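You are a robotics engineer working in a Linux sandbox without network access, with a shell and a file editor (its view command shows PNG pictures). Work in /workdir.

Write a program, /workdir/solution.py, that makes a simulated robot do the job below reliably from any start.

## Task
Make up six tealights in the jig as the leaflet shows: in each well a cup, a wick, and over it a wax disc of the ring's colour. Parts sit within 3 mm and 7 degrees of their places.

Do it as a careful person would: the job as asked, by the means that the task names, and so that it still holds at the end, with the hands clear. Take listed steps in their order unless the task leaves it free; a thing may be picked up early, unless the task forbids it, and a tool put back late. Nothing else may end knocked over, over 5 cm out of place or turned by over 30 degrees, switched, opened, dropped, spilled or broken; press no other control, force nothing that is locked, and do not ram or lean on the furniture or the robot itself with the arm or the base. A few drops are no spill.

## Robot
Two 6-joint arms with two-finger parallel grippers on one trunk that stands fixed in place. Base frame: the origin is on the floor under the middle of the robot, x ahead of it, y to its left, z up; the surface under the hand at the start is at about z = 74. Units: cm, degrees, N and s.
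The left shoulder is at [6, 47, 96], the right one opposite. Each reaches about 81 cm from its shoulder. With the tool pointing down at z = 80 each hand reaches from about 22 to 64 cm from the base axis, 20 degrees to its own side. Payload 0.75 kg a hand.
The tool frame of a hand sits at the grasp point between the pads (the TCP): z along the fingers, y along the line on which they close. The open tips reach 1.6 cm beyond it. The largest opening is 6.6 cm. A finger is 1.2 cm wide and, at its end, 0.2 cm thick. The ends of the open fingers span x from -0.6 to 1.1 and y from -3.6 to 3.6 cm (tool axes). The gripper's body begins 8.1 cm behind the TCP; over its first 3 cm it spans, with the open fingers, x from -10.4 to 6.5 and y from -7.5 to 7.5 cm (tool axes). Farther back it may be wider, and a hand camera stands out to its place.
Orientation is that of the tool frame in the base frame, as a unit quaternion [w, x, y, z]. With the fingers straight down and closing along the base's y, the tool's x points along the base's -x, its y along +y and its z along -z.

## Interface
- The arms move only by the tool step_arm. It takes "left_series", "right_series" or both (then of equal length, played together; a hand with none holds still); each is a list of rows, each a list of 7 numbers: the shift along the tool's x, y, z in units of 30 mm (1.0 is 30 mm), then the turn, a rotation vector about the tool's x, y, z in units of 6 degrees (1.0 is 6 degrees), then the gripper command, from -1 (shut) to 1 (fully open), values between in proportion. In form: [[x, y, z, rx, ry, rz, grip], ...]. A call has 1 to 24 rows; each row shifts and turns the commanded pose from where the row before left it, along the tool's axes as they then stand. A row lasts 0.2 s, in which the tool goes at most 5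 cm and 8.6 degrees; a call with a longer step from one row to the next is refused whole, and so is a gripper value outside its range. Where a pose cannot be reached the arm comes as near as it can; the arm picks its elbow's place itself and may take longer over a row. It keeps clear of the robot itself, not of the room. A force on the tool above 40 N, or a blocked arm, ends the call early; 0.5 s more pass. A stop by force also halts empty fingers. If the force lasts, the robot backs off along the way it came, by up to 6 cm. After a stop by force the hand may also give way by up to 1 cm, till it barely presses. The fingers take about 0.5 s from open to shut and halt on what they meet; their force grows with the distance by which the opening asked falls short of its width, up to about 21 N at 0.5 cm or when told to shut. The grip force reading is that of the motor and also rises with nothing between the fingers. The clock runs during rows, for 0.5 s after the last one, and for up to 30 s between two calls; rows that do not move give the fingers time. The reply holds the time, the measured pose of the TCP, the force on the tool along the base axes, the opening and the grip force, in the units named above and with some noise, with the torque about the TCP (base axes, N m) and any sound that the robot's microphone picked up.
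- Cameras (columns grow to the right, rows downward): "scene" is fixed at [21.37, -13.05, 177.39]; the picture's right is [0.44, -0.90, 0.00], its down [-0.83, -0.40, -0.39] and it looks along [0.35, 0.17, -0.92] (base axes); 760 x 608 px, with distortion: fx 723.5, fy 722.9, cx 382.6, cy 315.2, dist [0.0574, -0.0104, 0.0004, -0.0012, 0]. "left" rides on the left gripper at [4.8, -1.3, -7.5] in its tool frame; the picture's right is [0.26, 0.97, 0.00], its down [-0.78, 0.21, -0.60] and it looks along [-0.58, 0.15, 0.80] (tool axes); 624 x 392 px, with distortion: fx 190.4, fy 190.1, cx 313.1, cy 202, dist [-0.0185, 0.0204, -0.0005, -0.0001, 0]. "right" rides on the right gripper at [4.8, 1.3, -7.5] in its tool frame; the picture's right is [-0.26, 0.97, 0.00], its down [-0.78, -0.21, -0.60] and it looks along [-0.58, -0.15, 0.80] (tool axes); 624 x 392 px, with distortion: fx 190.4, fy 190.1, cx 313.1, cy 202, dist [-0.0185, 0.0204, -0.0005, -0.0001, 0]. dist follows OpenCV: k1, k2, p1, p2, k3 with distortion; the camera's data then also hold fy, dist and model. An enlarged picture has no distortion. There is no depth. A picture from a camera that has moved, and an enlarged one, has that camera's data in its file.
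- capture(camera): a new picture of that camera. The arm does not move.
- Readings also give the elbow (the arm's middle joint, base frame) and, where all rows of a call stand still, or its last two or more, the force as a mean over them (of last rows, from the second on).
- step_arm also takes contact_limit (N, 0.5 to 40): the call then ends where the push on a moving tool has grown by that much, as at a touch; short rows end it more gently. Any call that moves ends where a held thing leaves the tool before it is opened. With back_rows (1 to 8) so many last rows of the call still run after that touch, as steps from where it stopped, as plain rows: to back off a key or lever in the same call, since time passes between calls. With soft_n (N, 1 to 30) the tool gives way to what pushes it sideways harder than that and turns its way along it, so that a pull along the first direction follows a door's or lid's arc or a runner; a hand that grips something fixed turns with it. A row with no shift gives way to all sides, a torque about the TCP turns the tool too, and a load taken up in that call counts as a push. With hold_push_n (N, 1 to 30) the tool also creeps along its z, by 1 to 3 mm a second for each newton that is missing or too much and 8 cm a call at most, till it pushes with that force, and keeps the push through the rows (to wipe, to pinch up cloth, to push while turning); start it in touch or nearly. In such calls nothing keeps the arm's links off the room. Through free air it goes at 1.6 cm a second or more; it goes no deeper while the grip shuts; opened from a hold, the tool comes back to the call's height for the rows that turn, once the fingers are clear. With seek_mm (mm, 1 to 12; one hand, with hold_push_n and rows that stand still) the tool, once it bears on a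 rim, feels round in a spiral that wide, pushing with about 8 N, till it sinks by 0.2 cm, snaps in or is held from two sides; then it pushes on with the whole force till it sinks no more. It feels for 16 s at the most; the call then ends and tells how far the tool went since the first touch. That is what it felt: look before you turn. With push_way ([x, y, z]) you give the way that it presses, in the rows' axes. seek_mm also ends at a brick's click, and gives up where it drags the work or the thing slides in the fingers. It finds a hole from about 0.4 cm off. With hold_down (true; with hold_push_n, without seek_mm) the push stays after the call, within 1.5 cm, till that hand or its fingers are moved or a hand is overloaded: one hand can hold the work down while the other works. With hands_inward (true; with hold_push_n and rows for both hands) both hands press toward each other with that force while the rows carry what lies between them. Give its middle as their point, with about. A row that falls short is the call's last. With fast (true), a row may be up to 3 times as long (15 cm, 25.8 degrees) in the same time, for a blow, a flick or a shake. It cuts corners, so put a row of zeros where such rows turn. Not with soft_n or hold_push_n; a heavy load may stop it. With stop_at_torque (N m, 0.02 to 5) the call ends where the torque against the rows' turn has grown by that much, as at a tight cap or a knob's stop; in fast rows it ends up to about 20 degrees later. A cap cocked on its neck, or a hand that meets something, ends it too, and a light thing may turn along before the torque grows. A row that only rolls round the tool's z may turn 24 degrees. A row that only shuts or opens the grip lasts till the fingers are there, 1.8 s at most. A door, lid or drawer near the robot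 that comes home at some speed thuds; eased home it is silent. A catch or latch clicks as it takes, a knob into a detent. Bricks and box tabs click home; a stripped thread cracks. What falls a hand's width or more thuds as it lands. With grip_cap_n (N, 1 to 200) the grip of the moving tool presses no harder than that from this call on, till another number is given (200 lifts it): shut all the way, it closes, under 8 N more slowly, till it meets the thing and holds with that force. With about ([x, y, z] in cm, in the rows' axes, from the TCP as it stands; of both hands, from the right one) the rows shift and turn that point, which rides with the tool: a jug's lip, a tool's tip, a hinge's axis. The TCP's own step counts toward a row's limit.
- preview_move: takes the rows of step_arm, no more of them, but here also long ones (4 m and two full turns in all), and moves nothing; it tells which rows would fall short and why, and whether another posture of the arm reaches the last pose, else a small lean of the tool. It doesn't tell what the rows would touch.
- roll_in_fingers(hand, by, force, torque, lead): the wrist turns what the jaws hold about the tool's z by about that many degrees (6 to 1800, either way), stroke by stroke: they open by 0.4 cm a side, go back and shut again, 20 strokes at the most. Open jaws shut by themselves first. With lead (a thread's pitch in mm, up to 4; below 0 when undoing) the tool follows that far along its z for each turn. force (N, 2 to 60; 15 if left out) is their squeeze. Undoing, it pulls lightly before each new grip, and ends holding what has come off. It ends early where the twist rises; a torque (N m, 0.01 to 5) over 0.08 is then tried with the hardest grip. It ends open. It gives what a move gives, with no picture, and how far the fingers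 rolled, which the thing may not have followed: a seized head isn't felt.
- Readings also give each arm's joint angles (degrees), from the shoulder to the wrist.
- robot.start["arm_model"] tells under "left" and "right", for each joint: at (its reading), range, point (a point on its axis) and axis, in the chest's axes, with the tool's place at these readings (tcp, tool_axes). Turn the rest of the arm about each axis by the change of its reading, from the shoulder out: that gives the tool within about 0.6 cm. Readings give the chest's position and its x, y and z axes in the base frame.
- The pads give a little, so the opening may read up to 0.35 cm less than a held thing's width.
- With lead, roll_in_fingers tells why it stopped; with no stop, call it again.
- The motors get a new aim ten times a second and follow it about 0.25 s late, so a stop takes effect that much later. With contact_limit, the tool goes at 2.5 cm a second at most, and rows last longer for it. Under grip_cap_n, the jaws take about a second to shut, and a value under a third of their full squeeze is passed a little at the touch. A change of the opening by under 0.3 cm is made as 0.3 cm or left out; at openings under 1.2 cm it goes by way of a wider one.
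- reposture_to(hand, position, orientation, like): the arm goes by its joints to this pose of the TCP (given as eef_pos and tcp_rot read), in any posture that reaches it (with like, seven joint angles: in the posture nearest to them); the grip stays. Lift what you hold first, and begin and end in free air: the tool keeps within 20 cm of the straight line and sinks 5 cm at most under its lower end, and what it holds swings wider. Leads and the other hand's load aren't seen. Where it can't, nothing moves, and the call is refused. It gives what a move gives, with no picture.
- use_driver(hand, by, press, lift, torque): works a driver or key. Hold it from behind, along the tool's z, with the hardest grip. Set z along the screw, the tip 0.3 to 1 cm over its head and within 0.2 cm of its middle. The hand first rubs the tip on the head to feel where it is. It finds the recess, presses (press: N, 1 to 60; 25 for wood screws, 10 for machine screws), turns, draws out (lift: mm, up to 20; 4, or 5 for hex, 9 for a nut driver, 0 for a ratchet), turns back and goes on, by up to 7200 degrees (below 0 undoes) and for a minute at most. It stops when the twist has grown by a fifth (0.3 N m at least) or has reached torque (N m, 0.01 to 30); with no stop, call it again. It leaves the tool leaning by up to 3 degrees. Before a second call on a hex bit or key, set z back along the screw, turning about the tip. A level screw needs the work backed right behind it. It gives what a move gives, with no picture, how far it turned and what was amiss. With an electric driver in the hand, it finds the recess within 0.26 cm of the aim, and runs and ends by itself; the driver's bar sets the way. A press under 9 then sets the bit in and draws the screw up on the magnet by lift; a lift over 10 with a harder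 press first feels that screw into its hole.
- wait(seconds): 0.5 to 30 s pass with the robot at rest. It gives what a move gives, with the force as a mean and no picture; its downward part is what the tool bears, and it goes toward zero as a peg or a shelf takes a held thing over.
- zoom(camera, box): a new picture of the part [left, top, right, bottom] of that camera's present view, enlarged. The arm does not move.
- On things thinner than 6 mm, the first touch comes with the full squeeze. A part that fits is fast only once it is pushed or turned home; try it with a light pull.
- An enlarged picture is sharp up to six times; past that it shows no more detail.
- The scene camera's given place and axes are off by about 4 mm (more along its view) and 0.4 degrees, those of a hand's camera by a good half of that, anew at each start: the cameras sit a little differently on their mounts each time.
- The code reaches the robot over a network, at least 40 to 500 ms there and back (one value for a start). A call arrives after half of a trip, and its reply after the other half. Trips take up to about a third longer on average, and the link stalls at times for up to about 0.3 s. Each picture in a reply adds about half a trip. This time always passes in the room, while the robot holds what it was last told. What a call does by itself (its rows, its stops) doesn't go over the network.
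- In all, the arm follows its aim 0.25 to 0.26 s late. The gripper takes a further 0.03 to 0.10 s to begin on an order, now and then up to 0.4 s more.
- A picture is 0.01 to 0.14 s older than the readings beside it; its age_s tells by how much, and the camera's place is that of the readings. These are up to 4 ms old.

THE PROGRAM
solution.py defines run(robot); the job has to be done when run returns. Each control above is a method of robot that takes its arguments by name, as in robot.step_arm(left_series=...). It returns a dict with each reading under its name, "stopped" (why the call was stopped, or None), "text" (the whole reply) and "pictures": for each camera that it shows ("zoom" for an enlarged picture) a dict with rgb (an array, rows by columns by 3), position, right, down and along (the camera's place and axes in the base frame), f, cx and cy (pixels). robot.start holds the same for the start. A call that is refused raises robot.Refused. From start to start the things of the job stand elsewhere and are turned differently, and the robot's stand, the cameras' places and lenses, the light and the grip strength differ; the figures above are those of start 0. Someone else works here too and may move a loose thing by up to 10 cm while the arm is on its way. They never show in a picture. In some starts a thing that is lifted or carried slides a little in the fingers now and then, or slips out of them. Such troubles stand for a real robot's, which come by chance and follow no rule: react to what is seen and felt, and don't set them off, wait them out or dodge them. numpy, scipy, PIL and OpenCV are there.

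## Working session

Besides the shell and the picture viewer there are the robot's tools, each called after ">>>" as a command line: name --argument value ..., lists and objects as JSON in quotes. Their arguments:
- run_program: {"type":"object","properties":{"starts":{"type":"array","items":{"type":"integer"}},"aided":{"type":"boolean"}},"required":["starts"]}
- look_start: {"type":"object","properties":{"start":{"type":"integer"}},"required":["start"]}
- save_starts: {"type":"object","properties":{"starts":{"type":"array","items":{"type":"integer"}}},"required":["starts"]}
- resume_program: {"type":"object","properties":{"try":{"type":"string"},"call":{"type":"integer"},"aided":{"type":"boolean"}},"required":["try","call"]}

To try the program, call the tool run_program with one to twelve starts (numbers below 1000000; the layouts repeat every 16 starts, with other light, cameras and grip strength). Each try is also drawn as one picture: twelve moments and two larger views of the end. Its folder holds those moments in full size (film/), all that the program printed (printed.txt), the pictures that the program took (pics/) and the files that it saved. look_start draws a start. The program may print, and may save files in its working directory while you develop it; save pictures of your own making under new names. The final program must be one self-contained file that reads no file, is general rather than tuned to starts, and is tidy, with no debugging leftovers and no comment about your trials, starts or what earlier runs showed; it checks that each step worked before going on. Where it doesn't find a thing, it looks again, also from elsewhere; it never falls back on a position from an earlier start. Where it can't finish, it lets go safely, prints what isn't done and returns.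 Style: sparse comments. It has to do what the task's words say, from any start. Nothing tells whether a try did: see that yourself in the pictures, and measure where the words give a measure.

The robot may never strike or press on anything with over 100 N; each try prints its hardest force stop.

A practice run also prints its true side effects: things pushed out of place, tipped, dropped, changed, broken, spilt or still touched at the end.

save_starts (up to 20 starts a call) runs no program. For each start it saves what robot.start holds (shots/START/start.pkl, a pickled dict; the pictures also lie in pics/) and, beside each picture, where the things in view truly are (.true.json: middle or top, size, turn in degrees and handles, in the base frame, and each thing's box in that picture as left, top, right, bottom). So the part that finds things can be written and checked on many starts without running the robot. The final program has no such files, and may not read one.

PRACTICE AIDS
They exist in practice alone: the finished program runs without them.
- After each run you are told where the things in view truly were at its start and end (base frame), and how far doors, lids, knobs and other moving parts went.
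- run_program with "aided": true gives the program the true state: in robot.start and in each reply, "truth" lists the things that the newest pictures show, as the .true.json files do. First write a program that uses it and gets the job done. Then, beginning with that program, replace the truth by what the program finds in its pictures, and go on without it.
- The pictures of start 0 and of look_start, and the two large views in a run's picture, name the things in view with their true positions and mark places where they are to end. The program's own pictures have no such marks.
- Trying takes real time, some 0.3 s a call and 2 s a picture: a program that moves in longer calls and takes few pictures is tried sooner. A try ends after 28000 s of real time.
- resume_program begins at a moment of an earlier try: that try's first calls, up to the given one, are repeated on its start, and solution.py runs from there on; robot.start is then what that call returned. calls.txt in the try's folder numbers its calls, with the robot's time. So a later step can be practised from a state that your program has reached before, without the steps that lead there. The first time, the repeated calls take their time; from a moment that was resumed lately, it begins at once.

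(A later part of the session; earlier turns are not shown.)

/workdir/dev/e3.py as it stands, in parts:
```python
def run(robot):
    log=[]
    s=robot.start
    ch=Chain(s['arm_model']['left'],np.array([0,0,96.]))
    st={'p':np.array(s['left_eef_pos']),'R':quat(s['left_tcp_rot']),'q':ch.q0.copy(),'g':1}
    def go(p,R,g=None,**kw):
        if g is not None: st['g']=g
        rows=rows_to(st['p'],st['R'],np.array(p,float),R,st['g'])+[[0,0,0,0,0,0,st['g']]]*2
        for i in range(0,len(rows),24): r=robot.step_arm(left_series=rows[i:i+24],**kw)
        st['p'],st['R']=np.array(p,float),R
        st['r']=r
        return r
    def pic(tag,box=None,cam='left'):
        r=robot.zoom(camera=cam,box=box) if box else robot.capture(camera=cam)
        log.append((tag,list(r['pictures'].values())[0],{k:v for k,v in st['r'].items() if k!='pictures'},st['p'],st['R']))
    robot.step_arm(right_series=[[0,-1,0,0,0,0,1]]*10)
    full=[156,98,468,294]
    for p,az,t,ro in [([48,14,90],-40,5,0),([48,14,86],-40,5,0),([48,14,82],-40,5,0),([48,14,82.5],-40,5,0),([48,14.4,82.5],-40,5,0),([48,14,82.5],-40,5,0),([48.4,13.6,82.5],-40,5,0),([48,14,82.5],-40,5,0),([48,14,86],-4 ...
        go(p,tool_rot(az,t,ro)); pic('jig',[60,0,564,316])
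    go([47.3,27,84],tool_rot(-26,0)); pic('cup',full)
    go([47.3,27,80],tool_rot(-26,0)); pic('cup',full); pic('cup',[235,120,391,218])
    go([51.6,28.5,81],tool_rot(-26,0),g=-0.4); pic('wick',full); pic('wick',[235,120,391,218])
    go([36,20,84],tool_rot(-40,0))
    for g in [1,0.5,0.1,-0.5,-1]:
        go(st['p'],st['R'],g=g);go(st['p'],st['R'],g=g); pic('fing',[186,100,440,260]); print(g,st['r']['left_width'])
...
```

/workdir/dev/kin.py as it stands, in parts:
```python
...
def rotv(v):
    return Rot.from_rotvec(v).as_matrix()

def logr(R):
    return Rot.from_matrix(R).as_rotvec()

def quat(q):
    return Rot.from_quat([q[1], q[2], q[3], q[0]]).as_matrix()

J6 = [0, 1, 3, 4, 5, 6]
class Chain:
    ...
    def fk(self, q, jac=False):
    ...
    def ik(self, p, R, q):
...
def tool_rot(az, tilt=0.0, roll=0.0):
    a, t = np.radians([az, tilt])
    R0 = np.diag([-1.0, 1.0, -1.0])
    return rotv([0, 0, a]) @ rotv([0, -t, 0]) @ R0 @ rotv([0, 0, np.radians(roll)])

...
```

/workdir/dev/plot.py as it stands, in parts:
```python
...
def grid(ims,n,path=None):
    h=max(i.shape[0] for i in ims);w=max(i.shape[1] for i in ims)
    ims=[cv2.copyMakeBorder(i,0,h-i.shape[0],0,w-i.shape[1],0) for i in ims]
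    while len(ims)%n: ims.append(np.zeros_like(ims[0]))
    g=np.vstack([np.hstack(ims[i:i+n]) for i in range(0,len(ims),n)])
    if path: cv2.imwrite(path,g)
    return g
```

```bash
cd /workdir; cat > /tmp/v.py <<'E'
import sys; sys.path.insert(0,'dev')
from kin import *
from plot import *
log,am=pickle.load(open('runs/005_start0/log.pkl','rb'))
print([(i,l[0]) for i,l in enumerate(log)])
grid([log[i][1]['rgb'][...,::-1].copy() for i in [1,2,14,19,20,21,22,23]],2,'/tmp/a.png')
grid([log[i][1]['rgb'][...,::-1].copy() for i in [24,26,28,29,31,32]],2,'/tmp/b.png')
grid([log[i][1]['rgb'][...,::-1].copy() for i in [30,33]],2,'/tmp/c.png')
E
python3 /tmp/v.py
```

```text
[(0, 'jig'), (1, 'jig'), (2, 'jig'), (3, 'jig'), (4, 'jig'), (5, 'jig'), (6, 'jig'), (7, 'jig'), (8, 'jig'), (9, 'jig'), (10, 'jig'), (11, 'jig'), (12, 'jig'), (13, 'jig'), (14, 'jig'), (15, 'jig'), (16, 'jig'), (17, 'jig'), (18, 'jig'), (19, 'cup'), (20, 'cup'), (21, 'cup'), (22, 'wick'), (23, 'wick'), (24, 'fing'), (25, 'fing'), (26, 'fing'), (27, 'fing'), (28, 'fing'), (29, 'fing'), (30, 'scene'), (31, 'push'), (32, 'push'), (33, 'scene')]
```

View /tmp/a.png

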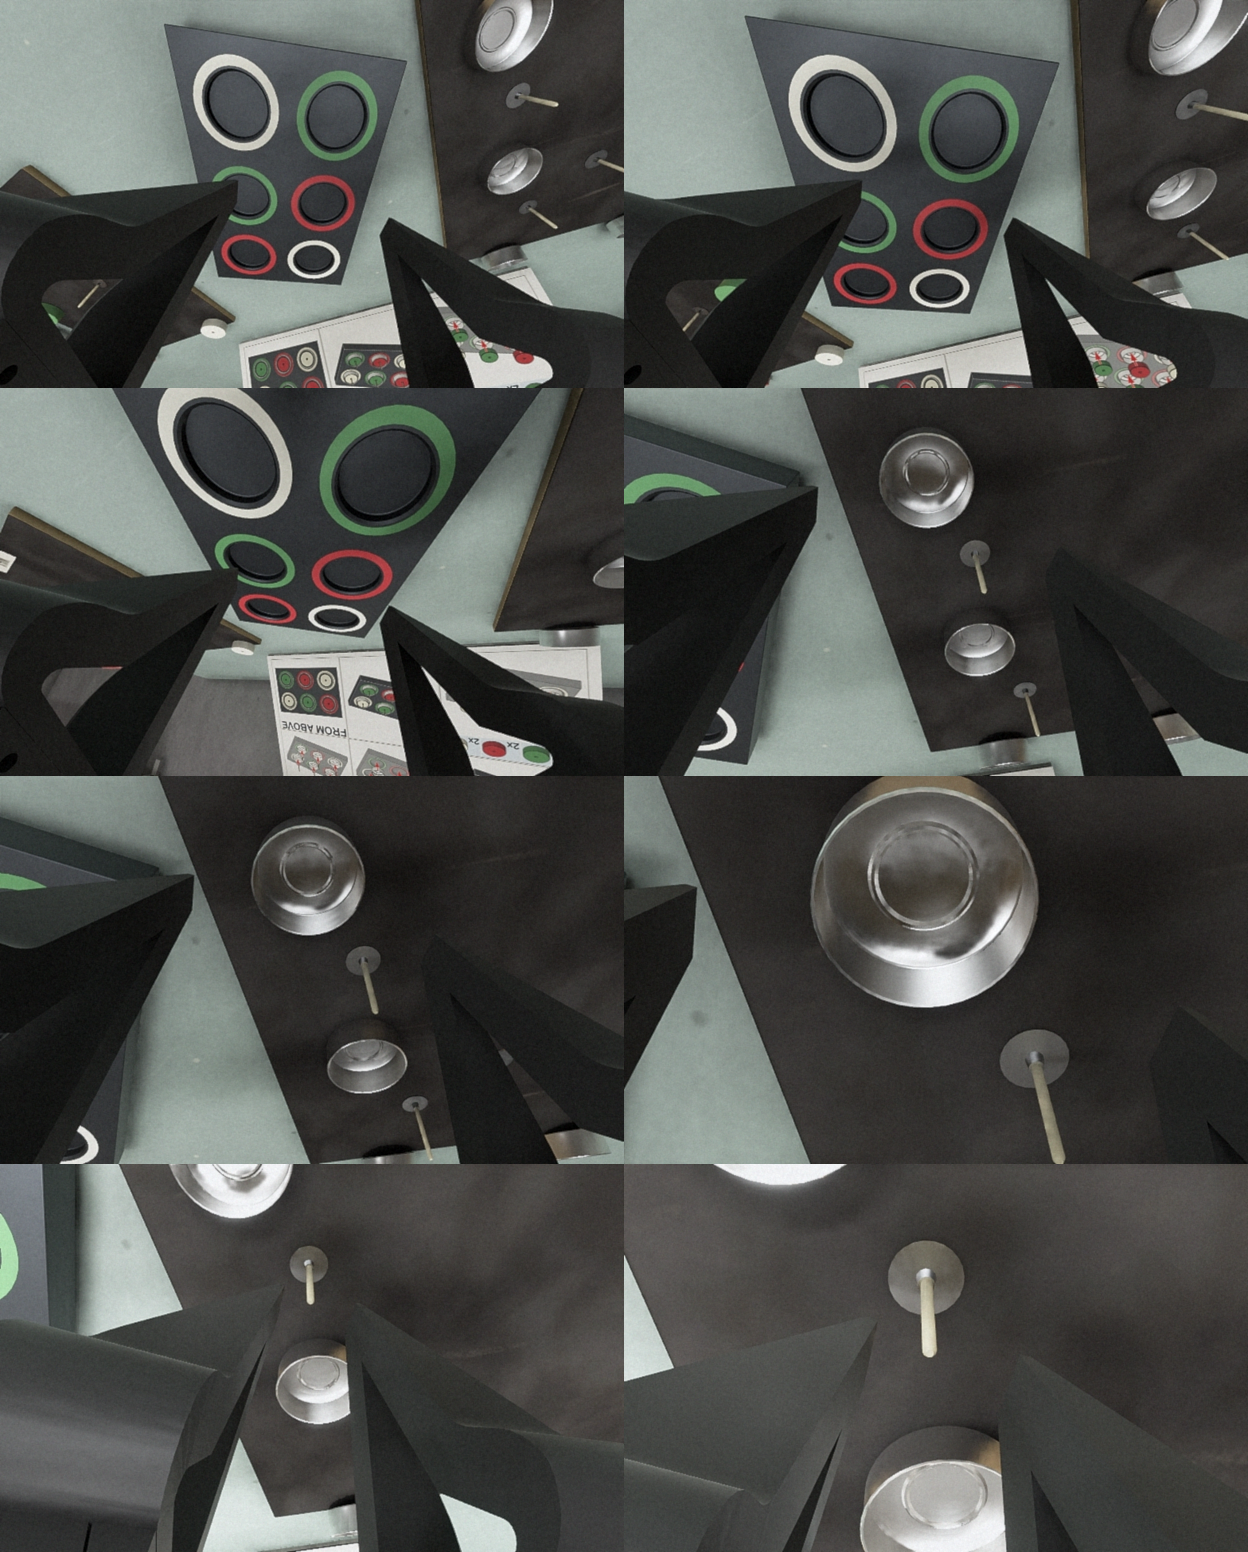

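View /tmp/b.png

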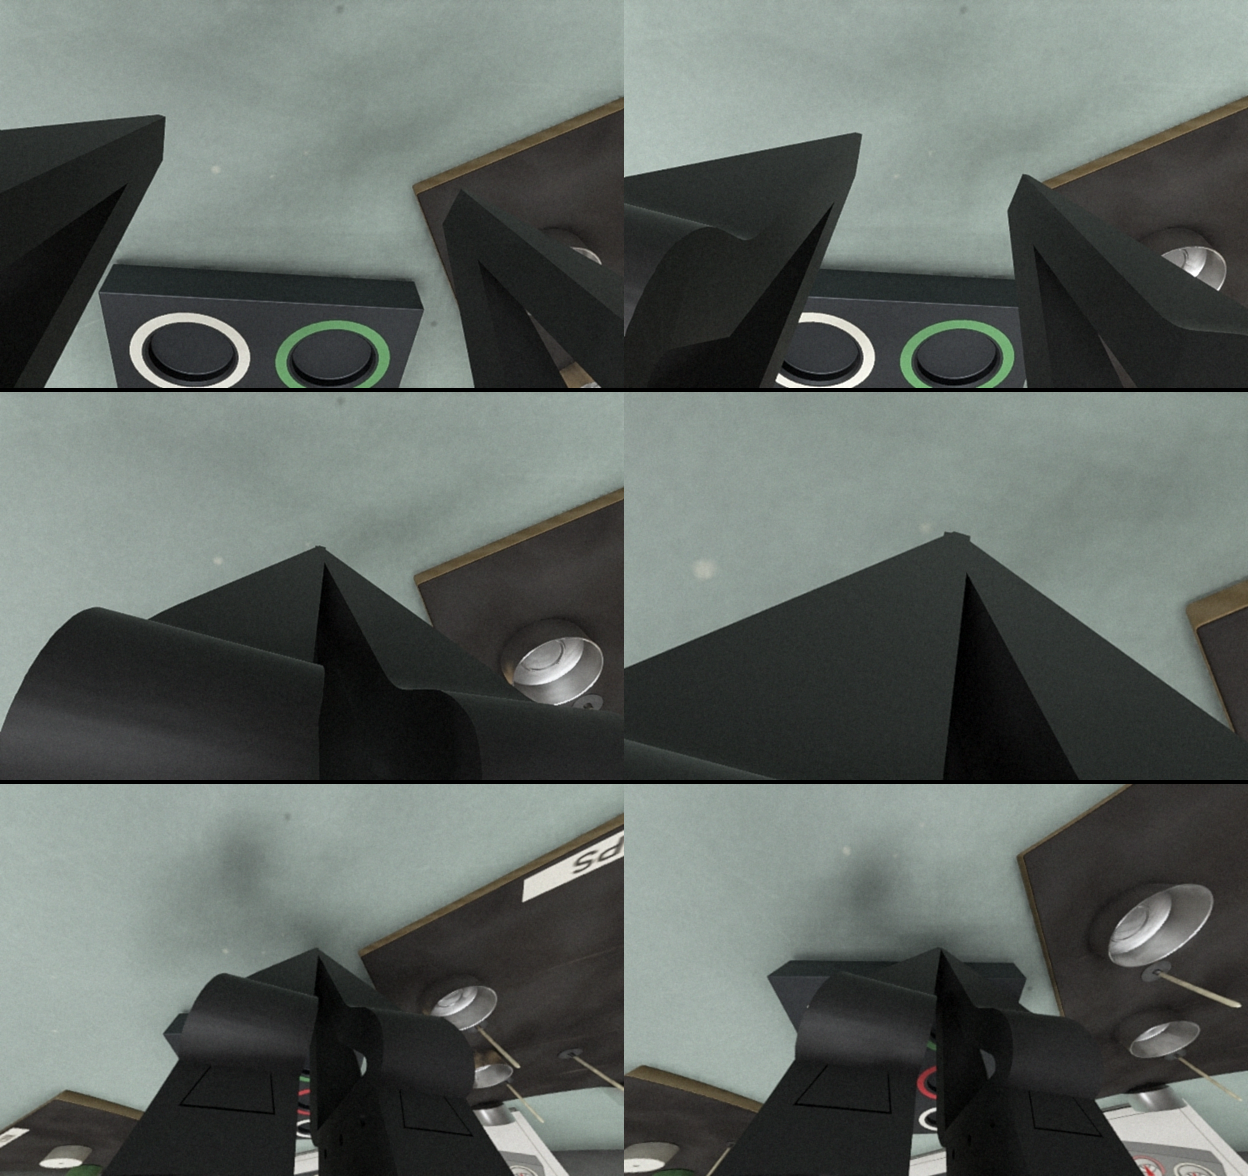

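View /tmp/c.png

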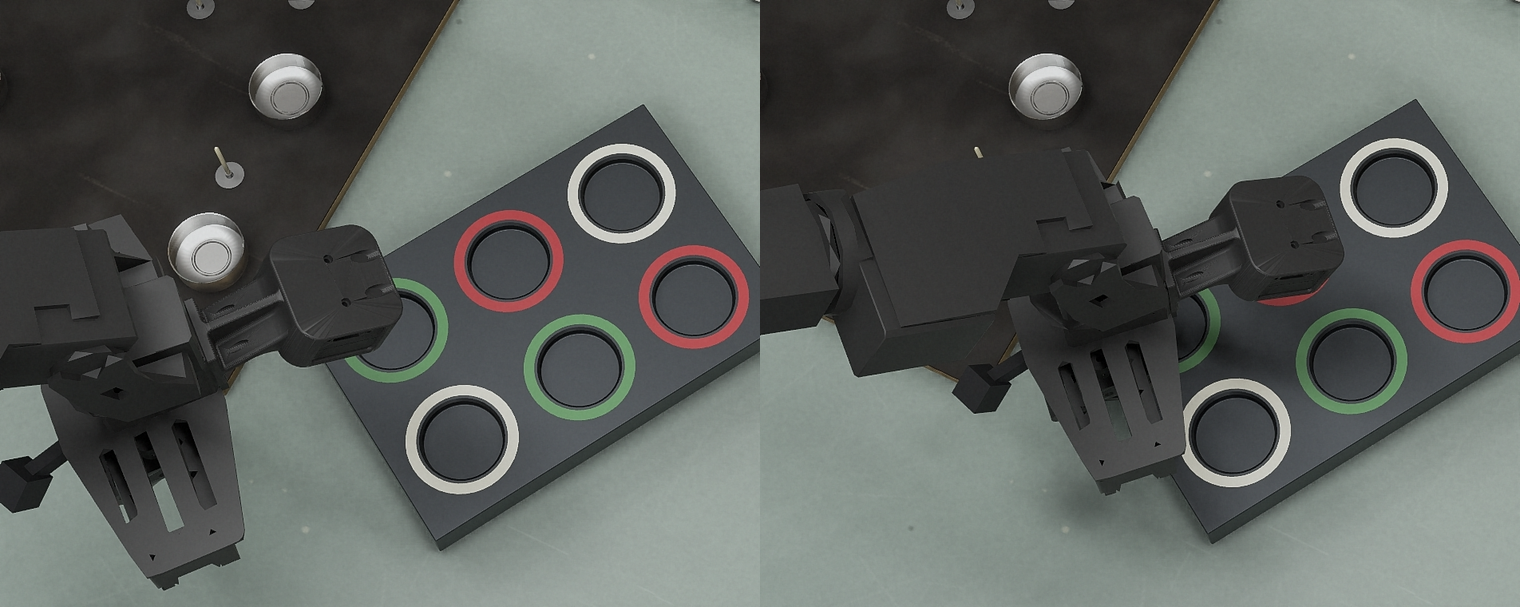

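```bash
cd /workdir; python3 - <<'E'
s=open('/workdir/dev/e3.py').read()
s=s[:s.index("    full=[156")]+'''
    R=tool_rot(-31,20)
    go([38,19,84],R,g=-1); go([38,18.5,76.6],R)
    u=np.array([np.cos(np.radians(-31)),np.sin(np.radians(-31)),0])
    for i in range(22):
        r=go(st['p']+u*(0.4 if i>2 else 1.0),R)
        z=robot.zoom(camera='scene',box=[240,260,440,440])
        j=[t for t in z.get('truth',{}) if 'jig' in t['name']] if isinstance(z.get('truth'),list) else z.get('truth')
        print(np.round(st['p'],1),r['left_eef_pos'],r['left_ft_force'],[(t['centre'],t['yaw']) for t in j],r['stopped'])
        if r['stopped']: break
    print(z['truth'])
'''
open('/workdir/dev/e4.py','w').write(s)
E
cat dev/kin.py dev/e4.py > solution.py
```

```text
(no output)
```

>>> run_program --starts '[0]' --aided true

```text
start 0: the program ran to its end; ended at 37 s after 47 calls; force stops 0; side effects: none; picture: runs/006_start0/film.png
truly, at the start (base frame, cm): tealight jig middle [51.5, 10.4, 75.1], turned 149.0 degrees; tealight cup middle [49.9, 42.9, 75.6], turned -16.0 degrees; wick middle [51.6, 28.5, 76.6], turned 142.0 degrees; cream wax disc middle [65.7, -9.0, 75.5], turned -43.0 degrees; tealight cup middle [68.1, 40.0, 75.4], turned 56.0 degrees; wick middle [59.3, 34.8, 76.6], turned -136.0 degrees; red wax disc middle [68.5, -26.6, 75.2], turned -125.0 degrees; tealight cup middle [47.3, 27.0, 75.6], turned 90.0 degrees; wick middle [62.1, 30.3, 76.6], turned 153.0 degrees; green wax disc middle [53.2, -26.4, 75.5], turned 153.0 degrees; tealight cup middle [56.3, 46.0, 75.3], turned -52.0 degrees; wick middle [59.0, -12.1, 76.6], turned 144.0 degrees; red wax disc middle [60.4, -27.0, 75.5], turned 160.0 degrees; tealight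 cup middle [67.9, 28.3, 75.5], turned 71.0 degrees; wick middle [56.5, -9.0, 76.6], turned -58.0 degrees; green wax disc middle [51.9, -7.9, 75.5], turned 34.0 degrees
truly, at the end (base frame, cm): tealight jig middle [58.5, 10.1, 75.1], turned 155.0 degrees; tealight cup middle [49.9, 42.9, 75.6], turned -16.0 degrees; wick middle [51.6, 28.5, 76.6], turned 142.0 degrees; cream wax disc middle [65.7, -9.0, 75.5], turned -43.0 degrees; tealight cup middle [68.1, 40.0, 75.4], turned 56.0 degrees; wick middle [59.3, 34.8, 76.6], turned -136.0 degrees; red wax disc middle [68.5, -26.6, 75.2], turned -125.0 degrees; tealight cup middle [47.3, 27.0, 75.6], turned 90.0 degrees; wick middle [62.1, 30.3, 76.6], turned 153.0 degrees; green wax disc middle [53.2, -26.4, 75.5], turned 153.0 degrees; tealight cup middle [56.3, 46.0, 75.3], turned -52.0 degrees; wick middle [59.0, -12.1, 76.6], turned 144.0 degrees; red wax disc middle [60.4, -27.0, 75.5], turned 160.0 degrees; tealight cup middle [67.9, 28.3, 75.5], turned 71.0 degrees; wick middle [56.5, -9.0, 76.6], turned -58.0 degrees; green wax disc middle [51.9, -7.9, 75.5], turned 34.0 degrees
5.1], 155.0)] None
[46.1 13.7 76.6] [45.95, 13.66, 76.93] [-8.7, 7.4, 2.3] [([58.5, 10.1, 75.1], 155.0)] None
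[46.4 13.5 76.6] [46.34, 13.4, 76.94] [-8.5, 6.9, 2.1] [([58.5, 10.1, 75.1], 155.0)] None
[46.7 13.2 76.6] [46.63, 13.23, 76.9] [-8.0, 6.9, 2.4] [([58.5, 10.1, 75.1], 155.0)] None
[47.1 13.  76.6] [47.03, 13.02, 76.85] [-9.2, 7.9, 2.4] [([58.5, 10.1, 75.1], 155.0)] None
[{'name': 'tealight jig', 'centre': [58.5, 10.1, 75.1], 'size': [20.4, 13.8, 2.2], 'yaw': 155.0, 'tilt': 0, 'foot_top_z': [74.0, 76.2]}, {'name': 'tealight cup', 'centre': [49.9, 42.9, 75.6], 'size': [3.7, 3.7, 1.5], 'yaw': -16.0, 'tilt': 0, 'foot_top_z': [74.9, 76.4]}, {'name': 'wick', 'centre': [51.6, 28.5, 76.6], 'size': [1.5, 1.5, 3.4], 'yaw': 142.0, 'tilt': 0, 'foot_top_z': [74.9, 78.3]}, {'name': 'cream wax disc', 'centre': [65.7, -9.0, 75.5], 'size': [3.3, 3.3, 1.2], 'yaw': -43.0, 'tilt': 0, 'foot_top_z': [74.9, 76.1]}, {'name': 'tealight cup', 'centre': [68.1, 40.0, 75.4], 'size': [3.7, 3.7, 1.5], 'yaw': 56.0, 'tilt': 25, 'foot_top_z': [73.7, 77.2]}, {'name': 'wick', 'centre': [59.3, 34.8, 76.6], 'size': [1.5, 1.5, 3.4], 'yaw': -136.0, 'tilt': 0, 'foot_top_z': [74.9, 78.3]}, {'name': 'red wax disc', 'centre': [68.5, -26.6, 75.2], 'size': [3.3, 3.3, 1.2], 'yaw': -125.0, 'tilt': 24, 'foot_top_z': [73.7, 76.8]}, {'name': 'tealight cup', 'centre': [47.3, 27.0, 75.6], 'size': [3.7, 3.7, 1.5], 'yaw': 90.0, 'tilt': 0, 'foot_top_z': [74.9, 76.4]}, {'name': 'wick', 'centre': [62.1, 30.3, 76.6], 'size': [1.5, 1.5, 3.4], 'yaw': 153.0, 'tilt': 0, 'foot_top_z': [74.9, 78.3]}, {'name': 'green wax disc', 'centre': [53.2, -26.4, 75.5], 'size': [3.3, 3.3, 1.2], 'yaw': 153.0, 'tilt': 0, 'foot_top_z': [74.9, 76.1]}, {'name': 'tealight cup', 'centre': [56.3, 46.0, 75.3], 'size': [3.7, 3.7, 1.5], 'yaw': -52.0, 'tilt': 20, 'foot_top_z': [73.7, 76.9]}, {'name': 'wick', 'centre': [59.0, -12.1, 76.6], 'size': [1.5, 1.5, 3.4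], 'yaw': 144.0, 'tilt': 0, 'foot_top_z': [74.9, 78.3]}, {'name': 'red wax disc', 'centre': [60.4, -27.0, 75.5], 'size': [3.3, 3.3, 1.2], 'yaw': 160.0, 'tilt': 0, 'foot_top_z': [74.9, 76.1]}, {'name': 'tealight cup', 'centre': [67.9, 28.3, 75.5], 'size': [3.7, 3.7, 1.5], 'yaw': 71.0, 'tilt': 28, 'foot_top_z': [73.7, 77.3]}, {'name': 'wick', 'centre': [56.5, -9.0, 76.6], 'size': [1.5, 1.5, 3.4], 'yaw': -58.0, 'tilt': 0, 'foot_top_z': [74.9, 78.3]}, {'name': 'green wax disc', 'centre': [51.9, -7.9, 75.5], 'size': [3.3, 3.3, 1.2], 'yaw': 34.0, 'tilt': 0, 'foot_top_z': [74.9, 76.1]}]
```

```bash
cd /workdir; head -23 runs/006_start0/printed.txt | cut -c1-200; cat runs/006_start0/calls.txt | head -8
```

```text
[38.9 18.  76.6] [38.75, 17.97, 76.94] [-6.7, 5.7, 3.4] [([58.5, 10.1, 75.1], 155.0)] None
[39.7 17.5 76.6] [39.58, 17.45, 76.87] [-7.8, 5.3, 2.6] [([58.5, 10.1, 75.1], 155.0)] None
[40.6 17.  76.6] [40.51, 16.9, 76.83] [-7.0, 5.7, 2.0] [([58.5, 10.1, 75.1], 155.0)] None
[40.9 16.7 76.6] [40.86, 16.71, 76.85] [-7.4, 6.7, 3.1] [([58.5, 10.1, 75.1], 155.0)] None
[41.3 16.5 76.6] [41.19, 16.52, 76.94] [-7.5, 5.3, 2.2] [([58.5, 10.1, 75.1], 155.0)] None
[41.6 16.3 76.6] [41.52, 16.31, 76.86] [-7.2, 6.4, 1.7] [([58.5, 10.1, 75.1], 155.0)] None
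[41.9 16.1 76.6] [41.91, 16.14, 76.89] [-7.3, 4.7, 2.3] [([58.5, 10.1, 75.1], 155.0)] None
[42.3 15.9 76.6] [42.19, 15.92, 76.84] [-7.6, 6.5, 2.8] [([58.5, 10.1, 75.1], 155.0)] None
[42.6 15.7 76.6] [42.55, 15.74, 76.87] [-8.1, 5.8, 1.5] [([58.5, 10.1, 75.1], 155.0)] None
[43.  15.5 76.6] [42.92, 15.43, 76.9] [-7.6, 5.9, 2.5] [([58.5, 10.1, 75.1], 155.0)] None
[43.3 15.3 76.6] [43.25, 15.31, 76.88] [-7.6, 7.2, 2.0] [([58.5, 10.1, 75.1], 155.0)] None
[43.7 15.1 76.6] [43.56, 15.09, 76.88] [-7.7, 6.1, 3.0] [([58.5, 10.1, 75.1], 155.0)] None
[44.  14.9 76.6] [43.83, 14.9, 76.88] [-7.7, 6.5, 1.5] [([58.5, 10.1, 75.1], 155.0)] None
[44.3 14.7 76.6] [44.23, 14.66, 76.85] [-8.2, 7.4, 1.5] [([58.5, 10.1, 75.1], 155.0)] None
[44.7 14.5 76.6] [44.6, 14.49, 76.9] [-7.7, 7.5, 2.8] [([58.5, 10.1, 75.1], 155.0)] None
[45.  14.3 76.6] [44.99, 14.21, 76.9] [-7.6, 6.4, 3.5] [([58.5, 10.1, 75.1], 155.0)] None
[45.4 14.1 76.6] [45.32, 14.04, 76.94] [-8.2, 6.5, 1.3] [([58.5, 10.1, 75.1], 155.0)] None
[45.7 13.9 76.6] [45.65, 13.86, 76.89] [-8.5, 7.2, 2.0] [([58.5, 10.1, 75.1], 155.0)] None
[46.1 13.7 76.6] [45.95, 13.66, 76.93] [-8.7, 7.4, 2.3] [([58.5, 10.1, 75.1], 155.0)] None
[46.4 13.5 76.6] [46.34, 13.4, 76.94] [-8.5, 6.9, 2.1] [([58.5, 10.1, 75.1], 155.0)] None
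[46.7 13.2 76.6] [46.63, 13.23, 76.9] [-8.0, 6.9, 2.4] [([58.5, 10.1, 75.1], 155.0)] None
[47.1 13.  76.6] [47.03, 13.02, 76.85] [-9.2, 7.9, 2.4] [([58.5, 10.1, 75.1], 155.0)] None
[{'name': 'tealight jig', 'centre': [58.5, 10.1, 75.1], 'size': [20.4, 13.8, 2.2], 'yaw': 155.0, 'tilt': 0, 'foot_top_z': [74.0, 76.2]}, {'name': 'tealight cup', 'centre': [49.9, 42.9, 75.6], 'size': 
1 2.6 s step_arm
2 5.6 s step_arm
3 7.4 s step_arm
4 8.6 s step_arm
5 8.6 s zoom
6 9.9 s step_arm
7 9.9 s zoom
8 11.2 s step_arm
```

```bash
cd /workdir; python3 - <<'E'
s=open('/workdir/dev/e3.py').read()
s=s[:s.index("    full=[156")]+'''
    def jig():
        z=robot.zoom(camera='scene',box=[240,260,440,440])
        return [(t['centre'],t['yaw']) for t in z['truth'] if 'jig' in t['name']][0]
    R=tool_rot(-31,20)
    go([38,19,84],R,g=-1); go([38,18.5,76.6],R)
    c,y=jig(); a=np.radians(y-180); u=np.array([np.cos(a),np.sin(a),0]); R=tool_rot(y-180,20)
    go(np.r_[c[:2],76.6]-u*12.5,R)
    for i in range(16):
        r=go(st['p']+u*0.4,R)
        print(np.round(st['p'],1),r['left_eef_pos'],r['left_ft_force'],jig(),r['stopped'])
        if r['stopped']: break
'''
open('/workdir/dev/e4.py','w').write(s)
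E
cat dev/kin.py dev/e4.py > solution.py
```

```text
(no output)
```

>>> run_program --starts '[0]' --aided true

```text
start 0: the program ran to its end; ended at 30 s after 37 calls; force stops 0; side effects: tl jig is still touched; picture: runs/007_start0/film.png
truly, at the start (base frame, cm): tealight jig middle [51.5, 10.4, 75.1], turned 149.0 degrees; tealight cup middle [49.9, 42.9, 75.6], turned -16.0 degrees; wick middle [51.6, 28.5, 76.6], turned 142.0 degrees; cream wax disc middle [65.7, -9.0, 75.5], turned -43.0 degrees; tealight cup middle [68.1, 40.0, 75.4], turned 56.0 degrees; wick middle [59.3, 34.8, 76.6], turned -136.0 degrees; red wax disc middle [68.5, -26.6, 75.2], turned -125.0 degrees; tealight cup middle [47.3, 27.0, 75.6], turned 90.0 degrees; wick middle [62.1, 30.3, 76.6], turned 153.0 degrees; green wax disc middle [53.2, -26.4, 75.5], turned 153.0 degrees; tealight cup middle [56.3, 46.0, 75.3], turned -52.0 degrees; wick middle [59.0, -12.1, 76.6], turned 144.0 degrees; red wax disc middle [60.4, -27.0, 75.5], turned 160.0 degrees; tealight cup middle [67.9, 28.3, 75.5], turned 71.0 degrees; wick middle [56.5, -9.0, 76.6], turned -58.0 degrees; green wax disc middle [51.9, -7.9, 75.5], turned 34.0 degrees
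truly, at the end (base frame, cm): tealight jig middle [55.1, 8.2, 75.1], turned 149.0 degrees; tealight cup middle [49.9, 42.9, 75.6], turned -16.0 degrees; wick middle [51.6, 28.5, 76.6], turned 142.0 degrees; cream wax disc middle [65.7, -9.0, 75.5], turned -43.0 degrees; tealight cup middle [68.1, 40.0, 75.4], turned 56.0 degrees; wick middle [59.3, 34.8, 76.6], turned -136.0 degrees; red wax disc middle [68.5, -26.6, 75.2], turned -125.0 degrees; tealight cup middle [47.3, 27.0, 75.6], turned 90.0 degrees; wick middle [62.1, 30.3, 76.6], turned 153.0 degrees; green wax disc middle [53.2, -26.4, 75.5], turned 153.0 degrees; tealight cup middle [56.3, 46.0, 75.3], turned -52.0 degrees; wick middle [59.0, -12.1, 76.6], turned 144.0 degrees; red wax disc middle [60.4, -27.0, 75.5], turned 160.0 degrees; tealight cup middle [67.9, 28.3, 75.5], turned 71.0 degrees; wick middle [56.5, -9.0, 76.6], turned -58.0 degrees; green wax disc middle [51.9, -7.9, 75.5], turned 34.0 degrees
[41.1 16.6 76.6] [41.02, 16.63, 76.89] [-8.3, 6.1, 2.3] ([51.5, 10.4, 75.1], 149.0) None
[41.5 16.4 76.6] [41.42, 16.37, 76.93] [-6.8, 5.9, 2.3] ([51.5, 10.4, 75.1], 149.0) None
[41.8 16.2 76.6] [41.79, 16.16, 76.96] [-7.3, 6.4, 1.9] ([51.5, 10.4, 75.1], 149.0) None
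[42.2 16.  76.6] [42.07, 16.01, 76.86] [-8.1, 5.7, 2.2] ([51.5, 10.4, 75.1], 149.0) None
[42.5 15.8 76.6] [42.1, 15.99, 76.71] [-16.6, 12.2, 7.9] ([51.5, 10.4, 75.1], 149.0) None
[42.8 15.6 76.6] [42.11, 15.96, 76.71] [-19.9, 15.2, 10.6] ([51.5, 10.4, 75.1], 149.0) None
[43.2 15.4 76.6] [42.47, 15.64, 76.72] [-20.9, 14.8, 13.0] ([51.9, 10.2, 75.1], 149.0) None
[43.5 15.2 76.6] [42.72, 15.37, 76.7] [-21.8, 14.8, 11.0] ([52.2, 10.0, 75.1], 149.0) None
[43.9 15.  76.6] [43.11, 15.13, 76.72] [-20.9, 14.4, 10.7] ([52.6, 9.7, 75.1], 149.0) None
[44.2 14.8 76.6] [43.41, 14.89, 76.72] [-20.5, 15.4, 10.0] ([52.9, 9.5, 75.1], 149.0) None
[44.6 14.6 76.6] [43.77, 14.7, 76.73] [-20.4, 13.6, 10.4] ([53.3, 9.3, 75.1], 149.0) None
[44.9 14.4 76.6] [44.11, 14.47, 76.72] [-20.9, 15.0, 10.8] ([53.6, 9.1, 75.1], 149.0) None
[45.2 14.2 76.6] [44.41, 14.26, 76.71] [-22.2, 14.6, 11.3] ([53.9, 8.9, 75.1], 149.0) None
[45.6 14.  76.6] [44.81, 14.0, 76.72] [-20.5, 15.1, 10.9] ([54.4, 8.7, 75.1], 149.0) None
[45.9 13.7 76.6] [45.18, 13.83, 76.72] [-19.9, 13.9, 8.4] ([54.7, 8.4, 75.1], 149.0) None
[46.3 13.5 76.6] [45.56, 13.57, 76.73] [-20.9, 14.9, 9.0] ([55.1, 8.2, 75.1], 149.0) None
```

```bash
cd /workdir
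cat > dev/vis0.py <<'E'
import numpy as np, cv2
from kin import *
class Cam:
    def __init__(s,d):
        s.rgb=d['rgb']; s.p=np.array(d['position'],float)
        s.R=Rot.from_matrix(np.array([d['right'],d['down'],d['along']]).T).as_matrix()
        s.f=d['f']; s.c=np.array([d['cx'],d['cy']])
    def proj(s,P,p=None,R=None):
        p=s.p if p is None else p; R=s.R if R is None else R
        X=(P-p)@R
        return X[...,:2]/X[...,2:]*s.f+s.c
def wells(c,yaw):
    a=np.radians(yaw); u=np.array([np.cos(a),np.sin(a),0]); v=np.array([-u[1],u[0],0])
    return np.array([np.r_[c[:2],76.2]+6.6*i*u+3.3*j*v for i in(-1,0,1) for j in(-1,1)])
def edges(img,uv,n,rng,sign):
    t=np.arange(-rng-2,rng+2.01,0.5)
    M=(uv[:,None]+t[None,:,None]*n[:,None]).astype(np.float32)
    pr=cv2.remap(img,M[...,0],M[...,1],cv2.INTER_LINEAR,borderMode=cv2.BORDER_REPLICATE)
    g=(pr[:,4:]-pr[:,:-4])*sign[:,None]; t=t[2:-2]
    k=np.clip(np.argmax(g,1),1,len(t)-2); i=np.arange(len(k))
    a,b,c=g[i,k-1],g[i,k],g[i,k+1]
    d=t[k]+0.25*(a-c)/np.minimum(a-2*b+c,-1e-6)
    return np.clip(d,-rng,rng),b
E
cat > /tmp/an3.py <<'E'
import sys; sys.path.insert(0,'dev')
from vis0 import *
from plot import *
from scipy.optimize import least_squares
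np.set_printoptions(precision=2,suppress=True,linewidth=200)
log,am=pickle.load(open('runs/005_start0/log.pkl','rb'))
W=wells([51.5,10.4],149)
th=np.linspace(0,2*np.pi,60,endpoint=False); E=np.c_[np.cos(th),np.sin(th),0*th]
def fit(cam,p,R,radii,free=False,rngs=(25,12,6,3,2)):
    img=cv2.GaussianBlur(cam.rgb[...,:2].max(2).astype(np.float32),(0,0),0.7)
    radii=np.array(radii)
    pts=lambda r:(W[:,None,None]+r[None,:,None,None]*E).reshape(-1,3)
    sign=np.broadcast_to(np.array([1,-1])[None,:,None],(6,2,60)).ravel()
    T=np.broadcast_to(np.c_[-E[:,1],E[:,0],E[:,2]],(6,2,60,3)).reshape(-1,3); N=np.broadcast_to(E,(6,2,60,3)).reshape(-1,3)
    for rng in rngs:
        P=pts(radii); uv=cam.proj(P,p,R); t=cam.proj(P+.01*T,p,R)-uv; t/=np.linalg.norm(t,axis=1)[:,None]; n=np.c_[t[:,1],-t[:,0]]
        n*=np.sign(((cam.proj(P+.01*N,p,R)-uv)*n).sum(1))[:,None]
        d,s=edges(img,uv,n,rng,sign); ok=(s>25)&(uv>2).all(1)&(uv<np.array(img.shape[::-1])-2).all(1)
        tg=uv+d[:,None]*n
        f=lambda x:((cam.proj(pts(radii+(x[6:] if free and rng<7 else 0)),p+x[:3],rotv(x[3:6])@R)-tg)*n).sum(1)[ok]
        r=least_squares(f,np.zeros(8),loss='cauchy',f_scale=rng/6); x=r.x
        p=p+x[:3]; R=rotv(x[3:6])@R; radii=radii+x[6:]
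    return p,R,radii,np.median(np.abs(r.fun)),ok.sum()
ims=[]
cam=Cam(log[30][1]); p,R,rad,e,n=fit(cam,cam.p,cam.R,[2.2,2.7],True,(30,20,10,5,3,2)); print(p-cam.p,np.degrees(logr(R@cam.R.T)),rad.round(3).tolist(),e,n)
dp=np.zeros(3);dR=np.eye(3)
for i in range(19):
    tag,d,r,pc,Rc=log[i]; cam=Cam(d); best=None
    tcp=np.array(r['left_eef_pos']); Rt=quat(r['left_tcp_rot'])
    for k in range(12):
        rs=np.random.RandomState(k); p0=cam.p+dp+(k>0)*rs.randn(3)*0.4; R0=rotv((k>0)*rs.randn(3)*.03)@dR@cam.R
        o=fit(cam,p0,R0,rad,True,(14,10,6,3,2))
        if best is None or o[4]/(o[3]+.3)>best[4]/(best[3]+.3): best=o
        if best[3]<0.15 and best[4]>400: break
    p,R,rr,e,n=best; dp=p-cam.p; dR=R@cam.R.T
    tt=p+dR@(tcp-cam.p)
    print(i,'q',np.array(r['left_joint angles'])[J6],'dcam',dp,'dtcp',tt-tcp,'rot(tool)',np.degrees(Rt.T@logr(dR)),'r',rr,'%.2f'%e,n)
E
python3 /tmp/an3.py
```

```text
[ 0.38  0.06 -0.34] [ 0.12  0.12 -0.19] [2.184, 2.703] 0.05345736994372892 680
0 q [38.  36.  67.  -0.1 72.2 -1.8] dcam [-0.    0.07  0.16] dtcp [0.03 0.46 0.06] rot(tool) [-1.96  1.63 -0.73] r [2.14 2.72] 0.12 703
1 q [38.1 38.5 69.4 -0.1 66.9 -1.8] dcam [0.03 0.12 0.12] dtcp [0.04 0.48 0.02] rot(tool) [-1.82  1.63 -0.55] r [2.16 2.71] 0.12 693
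2 q [38.1 41.6 71.7 -0.1 61.4 -1.8] dcam [0.02 0.13 0.11] dtcp [0.02 0.47 0.01] rot(tool) [-1.7   1.61 -0.41] r [2.17 2.71] 0.13 670
3 q [38.1 41.6 71.7  0.  61.6 -1.9] dcam [0.03 0.13 0.12] dtcp [0.03 0.46 0.01] rot(tool) [-1.68  1.61 -0.41] r [2.17 2.71] 0.12 671
4 q [38.  41.6 72.3  0.  61.6 -2.2] dcam [0.03 0.15 0.11] dtcp [0.03 0.48 0.01] rot(tool) [-1.68  1.59 -0.43] r [2.17 2.71] 0.13 671
5 q [38.  41.6 72.3  0.  61.6 -2.2] dcam [0.04 0.14 0.12] dtcp [0.04 0.47 0.01] rot(tool) [-1.67  1.59 -0.43] r [2.17 2.71] 0.13 671
6 q [38.  42.3 70.4  0.  62.5 -2.2] dcam [0.04 0.13 0.1 ] dtcp [0.05 0.47 0.  ] rot(tool) [-1.73  1.59 -0.44] r [2.17 2.71] 0.14 668
7 q [38.  42.4 71.6  0.  61.9 -2.1] dcam [0.02 0.14 0.11] dtcp [0.02 0.48 0.  ] rot(tool) [-1.7   1.61 -0.43] r [2.17 2.71] 0.13 671
8 q [38.  40.7 70.6  0.  66.2 -2.1] dcam [0.04 0.14 0.11] dtcp [0.05 0.49 0.01] rot(tool) [-1.79  1.61 -0.55] r [2.16 2.71] 0.12 675
9 q [ 38.   40.4  70.5  -0.1  66.  -31.5] dcam [0.09 0.21 0.2 ] dtcp [0.11 0.54 0.03] rot(tool) [-0.66  2.21 -0.52] r [2.16 2.71] 0.12 660
10 q [38.  40.2 70.5  0.1 66.1 27.6] dcam [0.01 0.   0.01] dtcp [-0.01  0.38  0.02] rot(tool) [-2.46  0.53 -0.51] r [2.17 2.71] 0.12 572
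11 q [38.  40.1 70.3  0.1 66.  87.6] dcam [ 0.19 -0.17 -0.19] dtcp [ 0.11  0.19 -0.  ] rot(tool) [-1.86 -1.82 -0.49] r [2.17 2.71] 0.11 618
12 q [ 38.1  39.9  70.4   0.   66.2 -91.6] dcam [0.37 0.27 0.17] dtcp [0.35 0.54 0.01] rot(tool) [ 1.82  1.44 -0.46] r [2.15 2.71] 0.11 637
13 q [37.8 31.8 87.6  1.  42.3 -3.2] dcam [-0.04  0.16 -0.07] dtcp [-0.07  0.39 -0.23] rot(tool) [-1.22  1.59  0.1 ] r [2.17 2.71] 0.15 699
14 q [ 37.8  29.1 102.3   5.   15.3  -7. ] dcam [-0.13  0.07 -0.19] dtcp [-0.22  0.12 -0.41] rot(tool) [-0.23  1.61  0.48] r [2.17 2.71] 0.16 702
15 q [ 43.1  37.7  74.1 -16.9  54.5  51.2] dcam [ 0.1   0.01 -0.09] dtcp [0.11 0.31 0.  ] rot(tool) [-2.21 -0.3  -0.11] r [2.17 2.71] 0.13 622
16 q [ 34.6  36.8  76.3  14.7  51.5 -43.2] dcam [-0.    0.23 -0.05] dtcp [-0.07  0.42 -0.3 ] rot(tool) [ 0.05  2.08 -0.16] r [2.17 2.71] 0.12 653
17 q [39.1 35.  79.5 -0.1 66.8 -0.8] dcam [0.05 0.15 0.15] dtcp [0.05 0.51 0.07] rot(tool) [-1.82  1.62 -0.59] r [2.15 2.72] 0.11 689
18 q [39.4 34.4 60.1 -0.1 85.5 -0.6] dcam [0.07 0.07 0.2 ] dtcp [0.11 0.5  0.12] rot(tool) [-2.02  1.67 -1.1 ] r [2.13 2.72] 0.10 720
```

```bash
cd /workdir; cat >> /tmp/an3.py <<'E'
    OBS.append((r,cam.p,cam.R,p,R)) 
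pickle.dump((OBS,am),open('/tmp/obs.pkl','wb'))
E
sed -i 's/^ims=\[\]/OBS=[]/; s/o=fit(cam,p0,R0,rad,True/o=fit(cam,p0,R0,rad,True/' /tmp/an3.py; python3 /tmp/an3.py >/dev/null; cat > /tmp/an4.py <<'E'
import sys; sys.path.insert(0,'dev')
from vis0 import *
from scipy.optimize import least_squares
np.set_printoptions(precision=2,suppress=True,linewidth=200)
OBS,am=pickle.load(open('/tmp/obs.pkl','rb'))
ch=Chain(am['left'],np.array([0,0,96.]))
D=[]
for r,cp,cR,p,R in OBS:
    tcp=np.array(r['left_eef_pos']); Rt=quat(r['left_tcp_rot']); q=ch.ik(tcp,Rt,np.radians(r['left_joint angles'])[J6])[0]
    J=ch.fk(q,True)[2]
    D.append((tcp,Rt,J,cp,cR,p,R))
def res(x,mode):
    out=[]
    for tcp,Rt,J,cp,cR,p,R in D:
        dq=x[:6].copy()
        if mode>=1:
            w=tcp-Rt[:,2]*13
            Jw=J[:3]+np.cross(J[3:].T,w-tcp).T
            dq=dq-x[12:18]*Jw[2]/30
        t=J@dq
        if mode>=2: t=t+x[18:24]
        dR=rotv(t[3:])
        pp=tcp+t[:3]+dR@(cp+Rt@x[6:9]-tcp); RR=dR@rotv(Rt@x[9:12])@cR
        out+=[*((pp-p)*10),*(np.degrees(logr(RR@R.T))*5)]
    return np.r_[out,x[:6]*3,x[6:9]*1.5,x[9:12]*60,x[12:18]*3,x[18:21]*.3,x[21:24]*3]
for mode in range(3):
    r=least_squares(res,np.zeros(24),args=(mode,)); x=r.x
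    e=r.fun[:6*len(D)].reshape(-1,6)
    print(mode,'off',np.degrees(x[:6]),'cam',x[6:9],np.degrees(x[9:12]),'sag',np.degrees(x[12:18]),'base',x[18:21],np.degrees(x[21:24]),'\n rms mm',e[:,:3].std(0),'deg',e[:,3:].std(0)/5)
E
python3 /tmp/an4.py
```

```text
0 off [ 0.19  1.37 -1.75 -1.92  2.11  1.54] cam [ 0.21 -0.02 -0.42] [-0.07 -0.17  0.04] sag [0. 0. 0. 0. 0. 0.] base [0. 0. 0.] [0. 0. 0.] 
 rms mm [0.37 0.39 0.29] deg [0.04 0.05 0.07]
1 off [ 0.19  2.2  -1.71 -1.92  2.08  1.54] cam [ 0.2  -0.02 -0.45] [-0.07 -0.15  0.03] sag [ 0.   -0.47 -0.03 -1.85 -0.98  0.  ] base [0. 0. 0.] [0. 0. 0.] 
 rms mm [0.36 0.36 0.22] deg [0.05 0.06 0.06]
2 off [ 0.15  0.37  0.43 -1.82  1.49  1.67] cam [ 0.24 -0.03 -0.12] [-0.07 -0.21 -0.  ] sag [-0.   -0.23 -0.19 -0.04 -0.76  0.01] base [ 0.46 -0.38  0.02] [ 0.13 -0.02 -0.25] 
 rms mm [0.17 0.16 0.25] deg [0.04 0.03 0.03]
```

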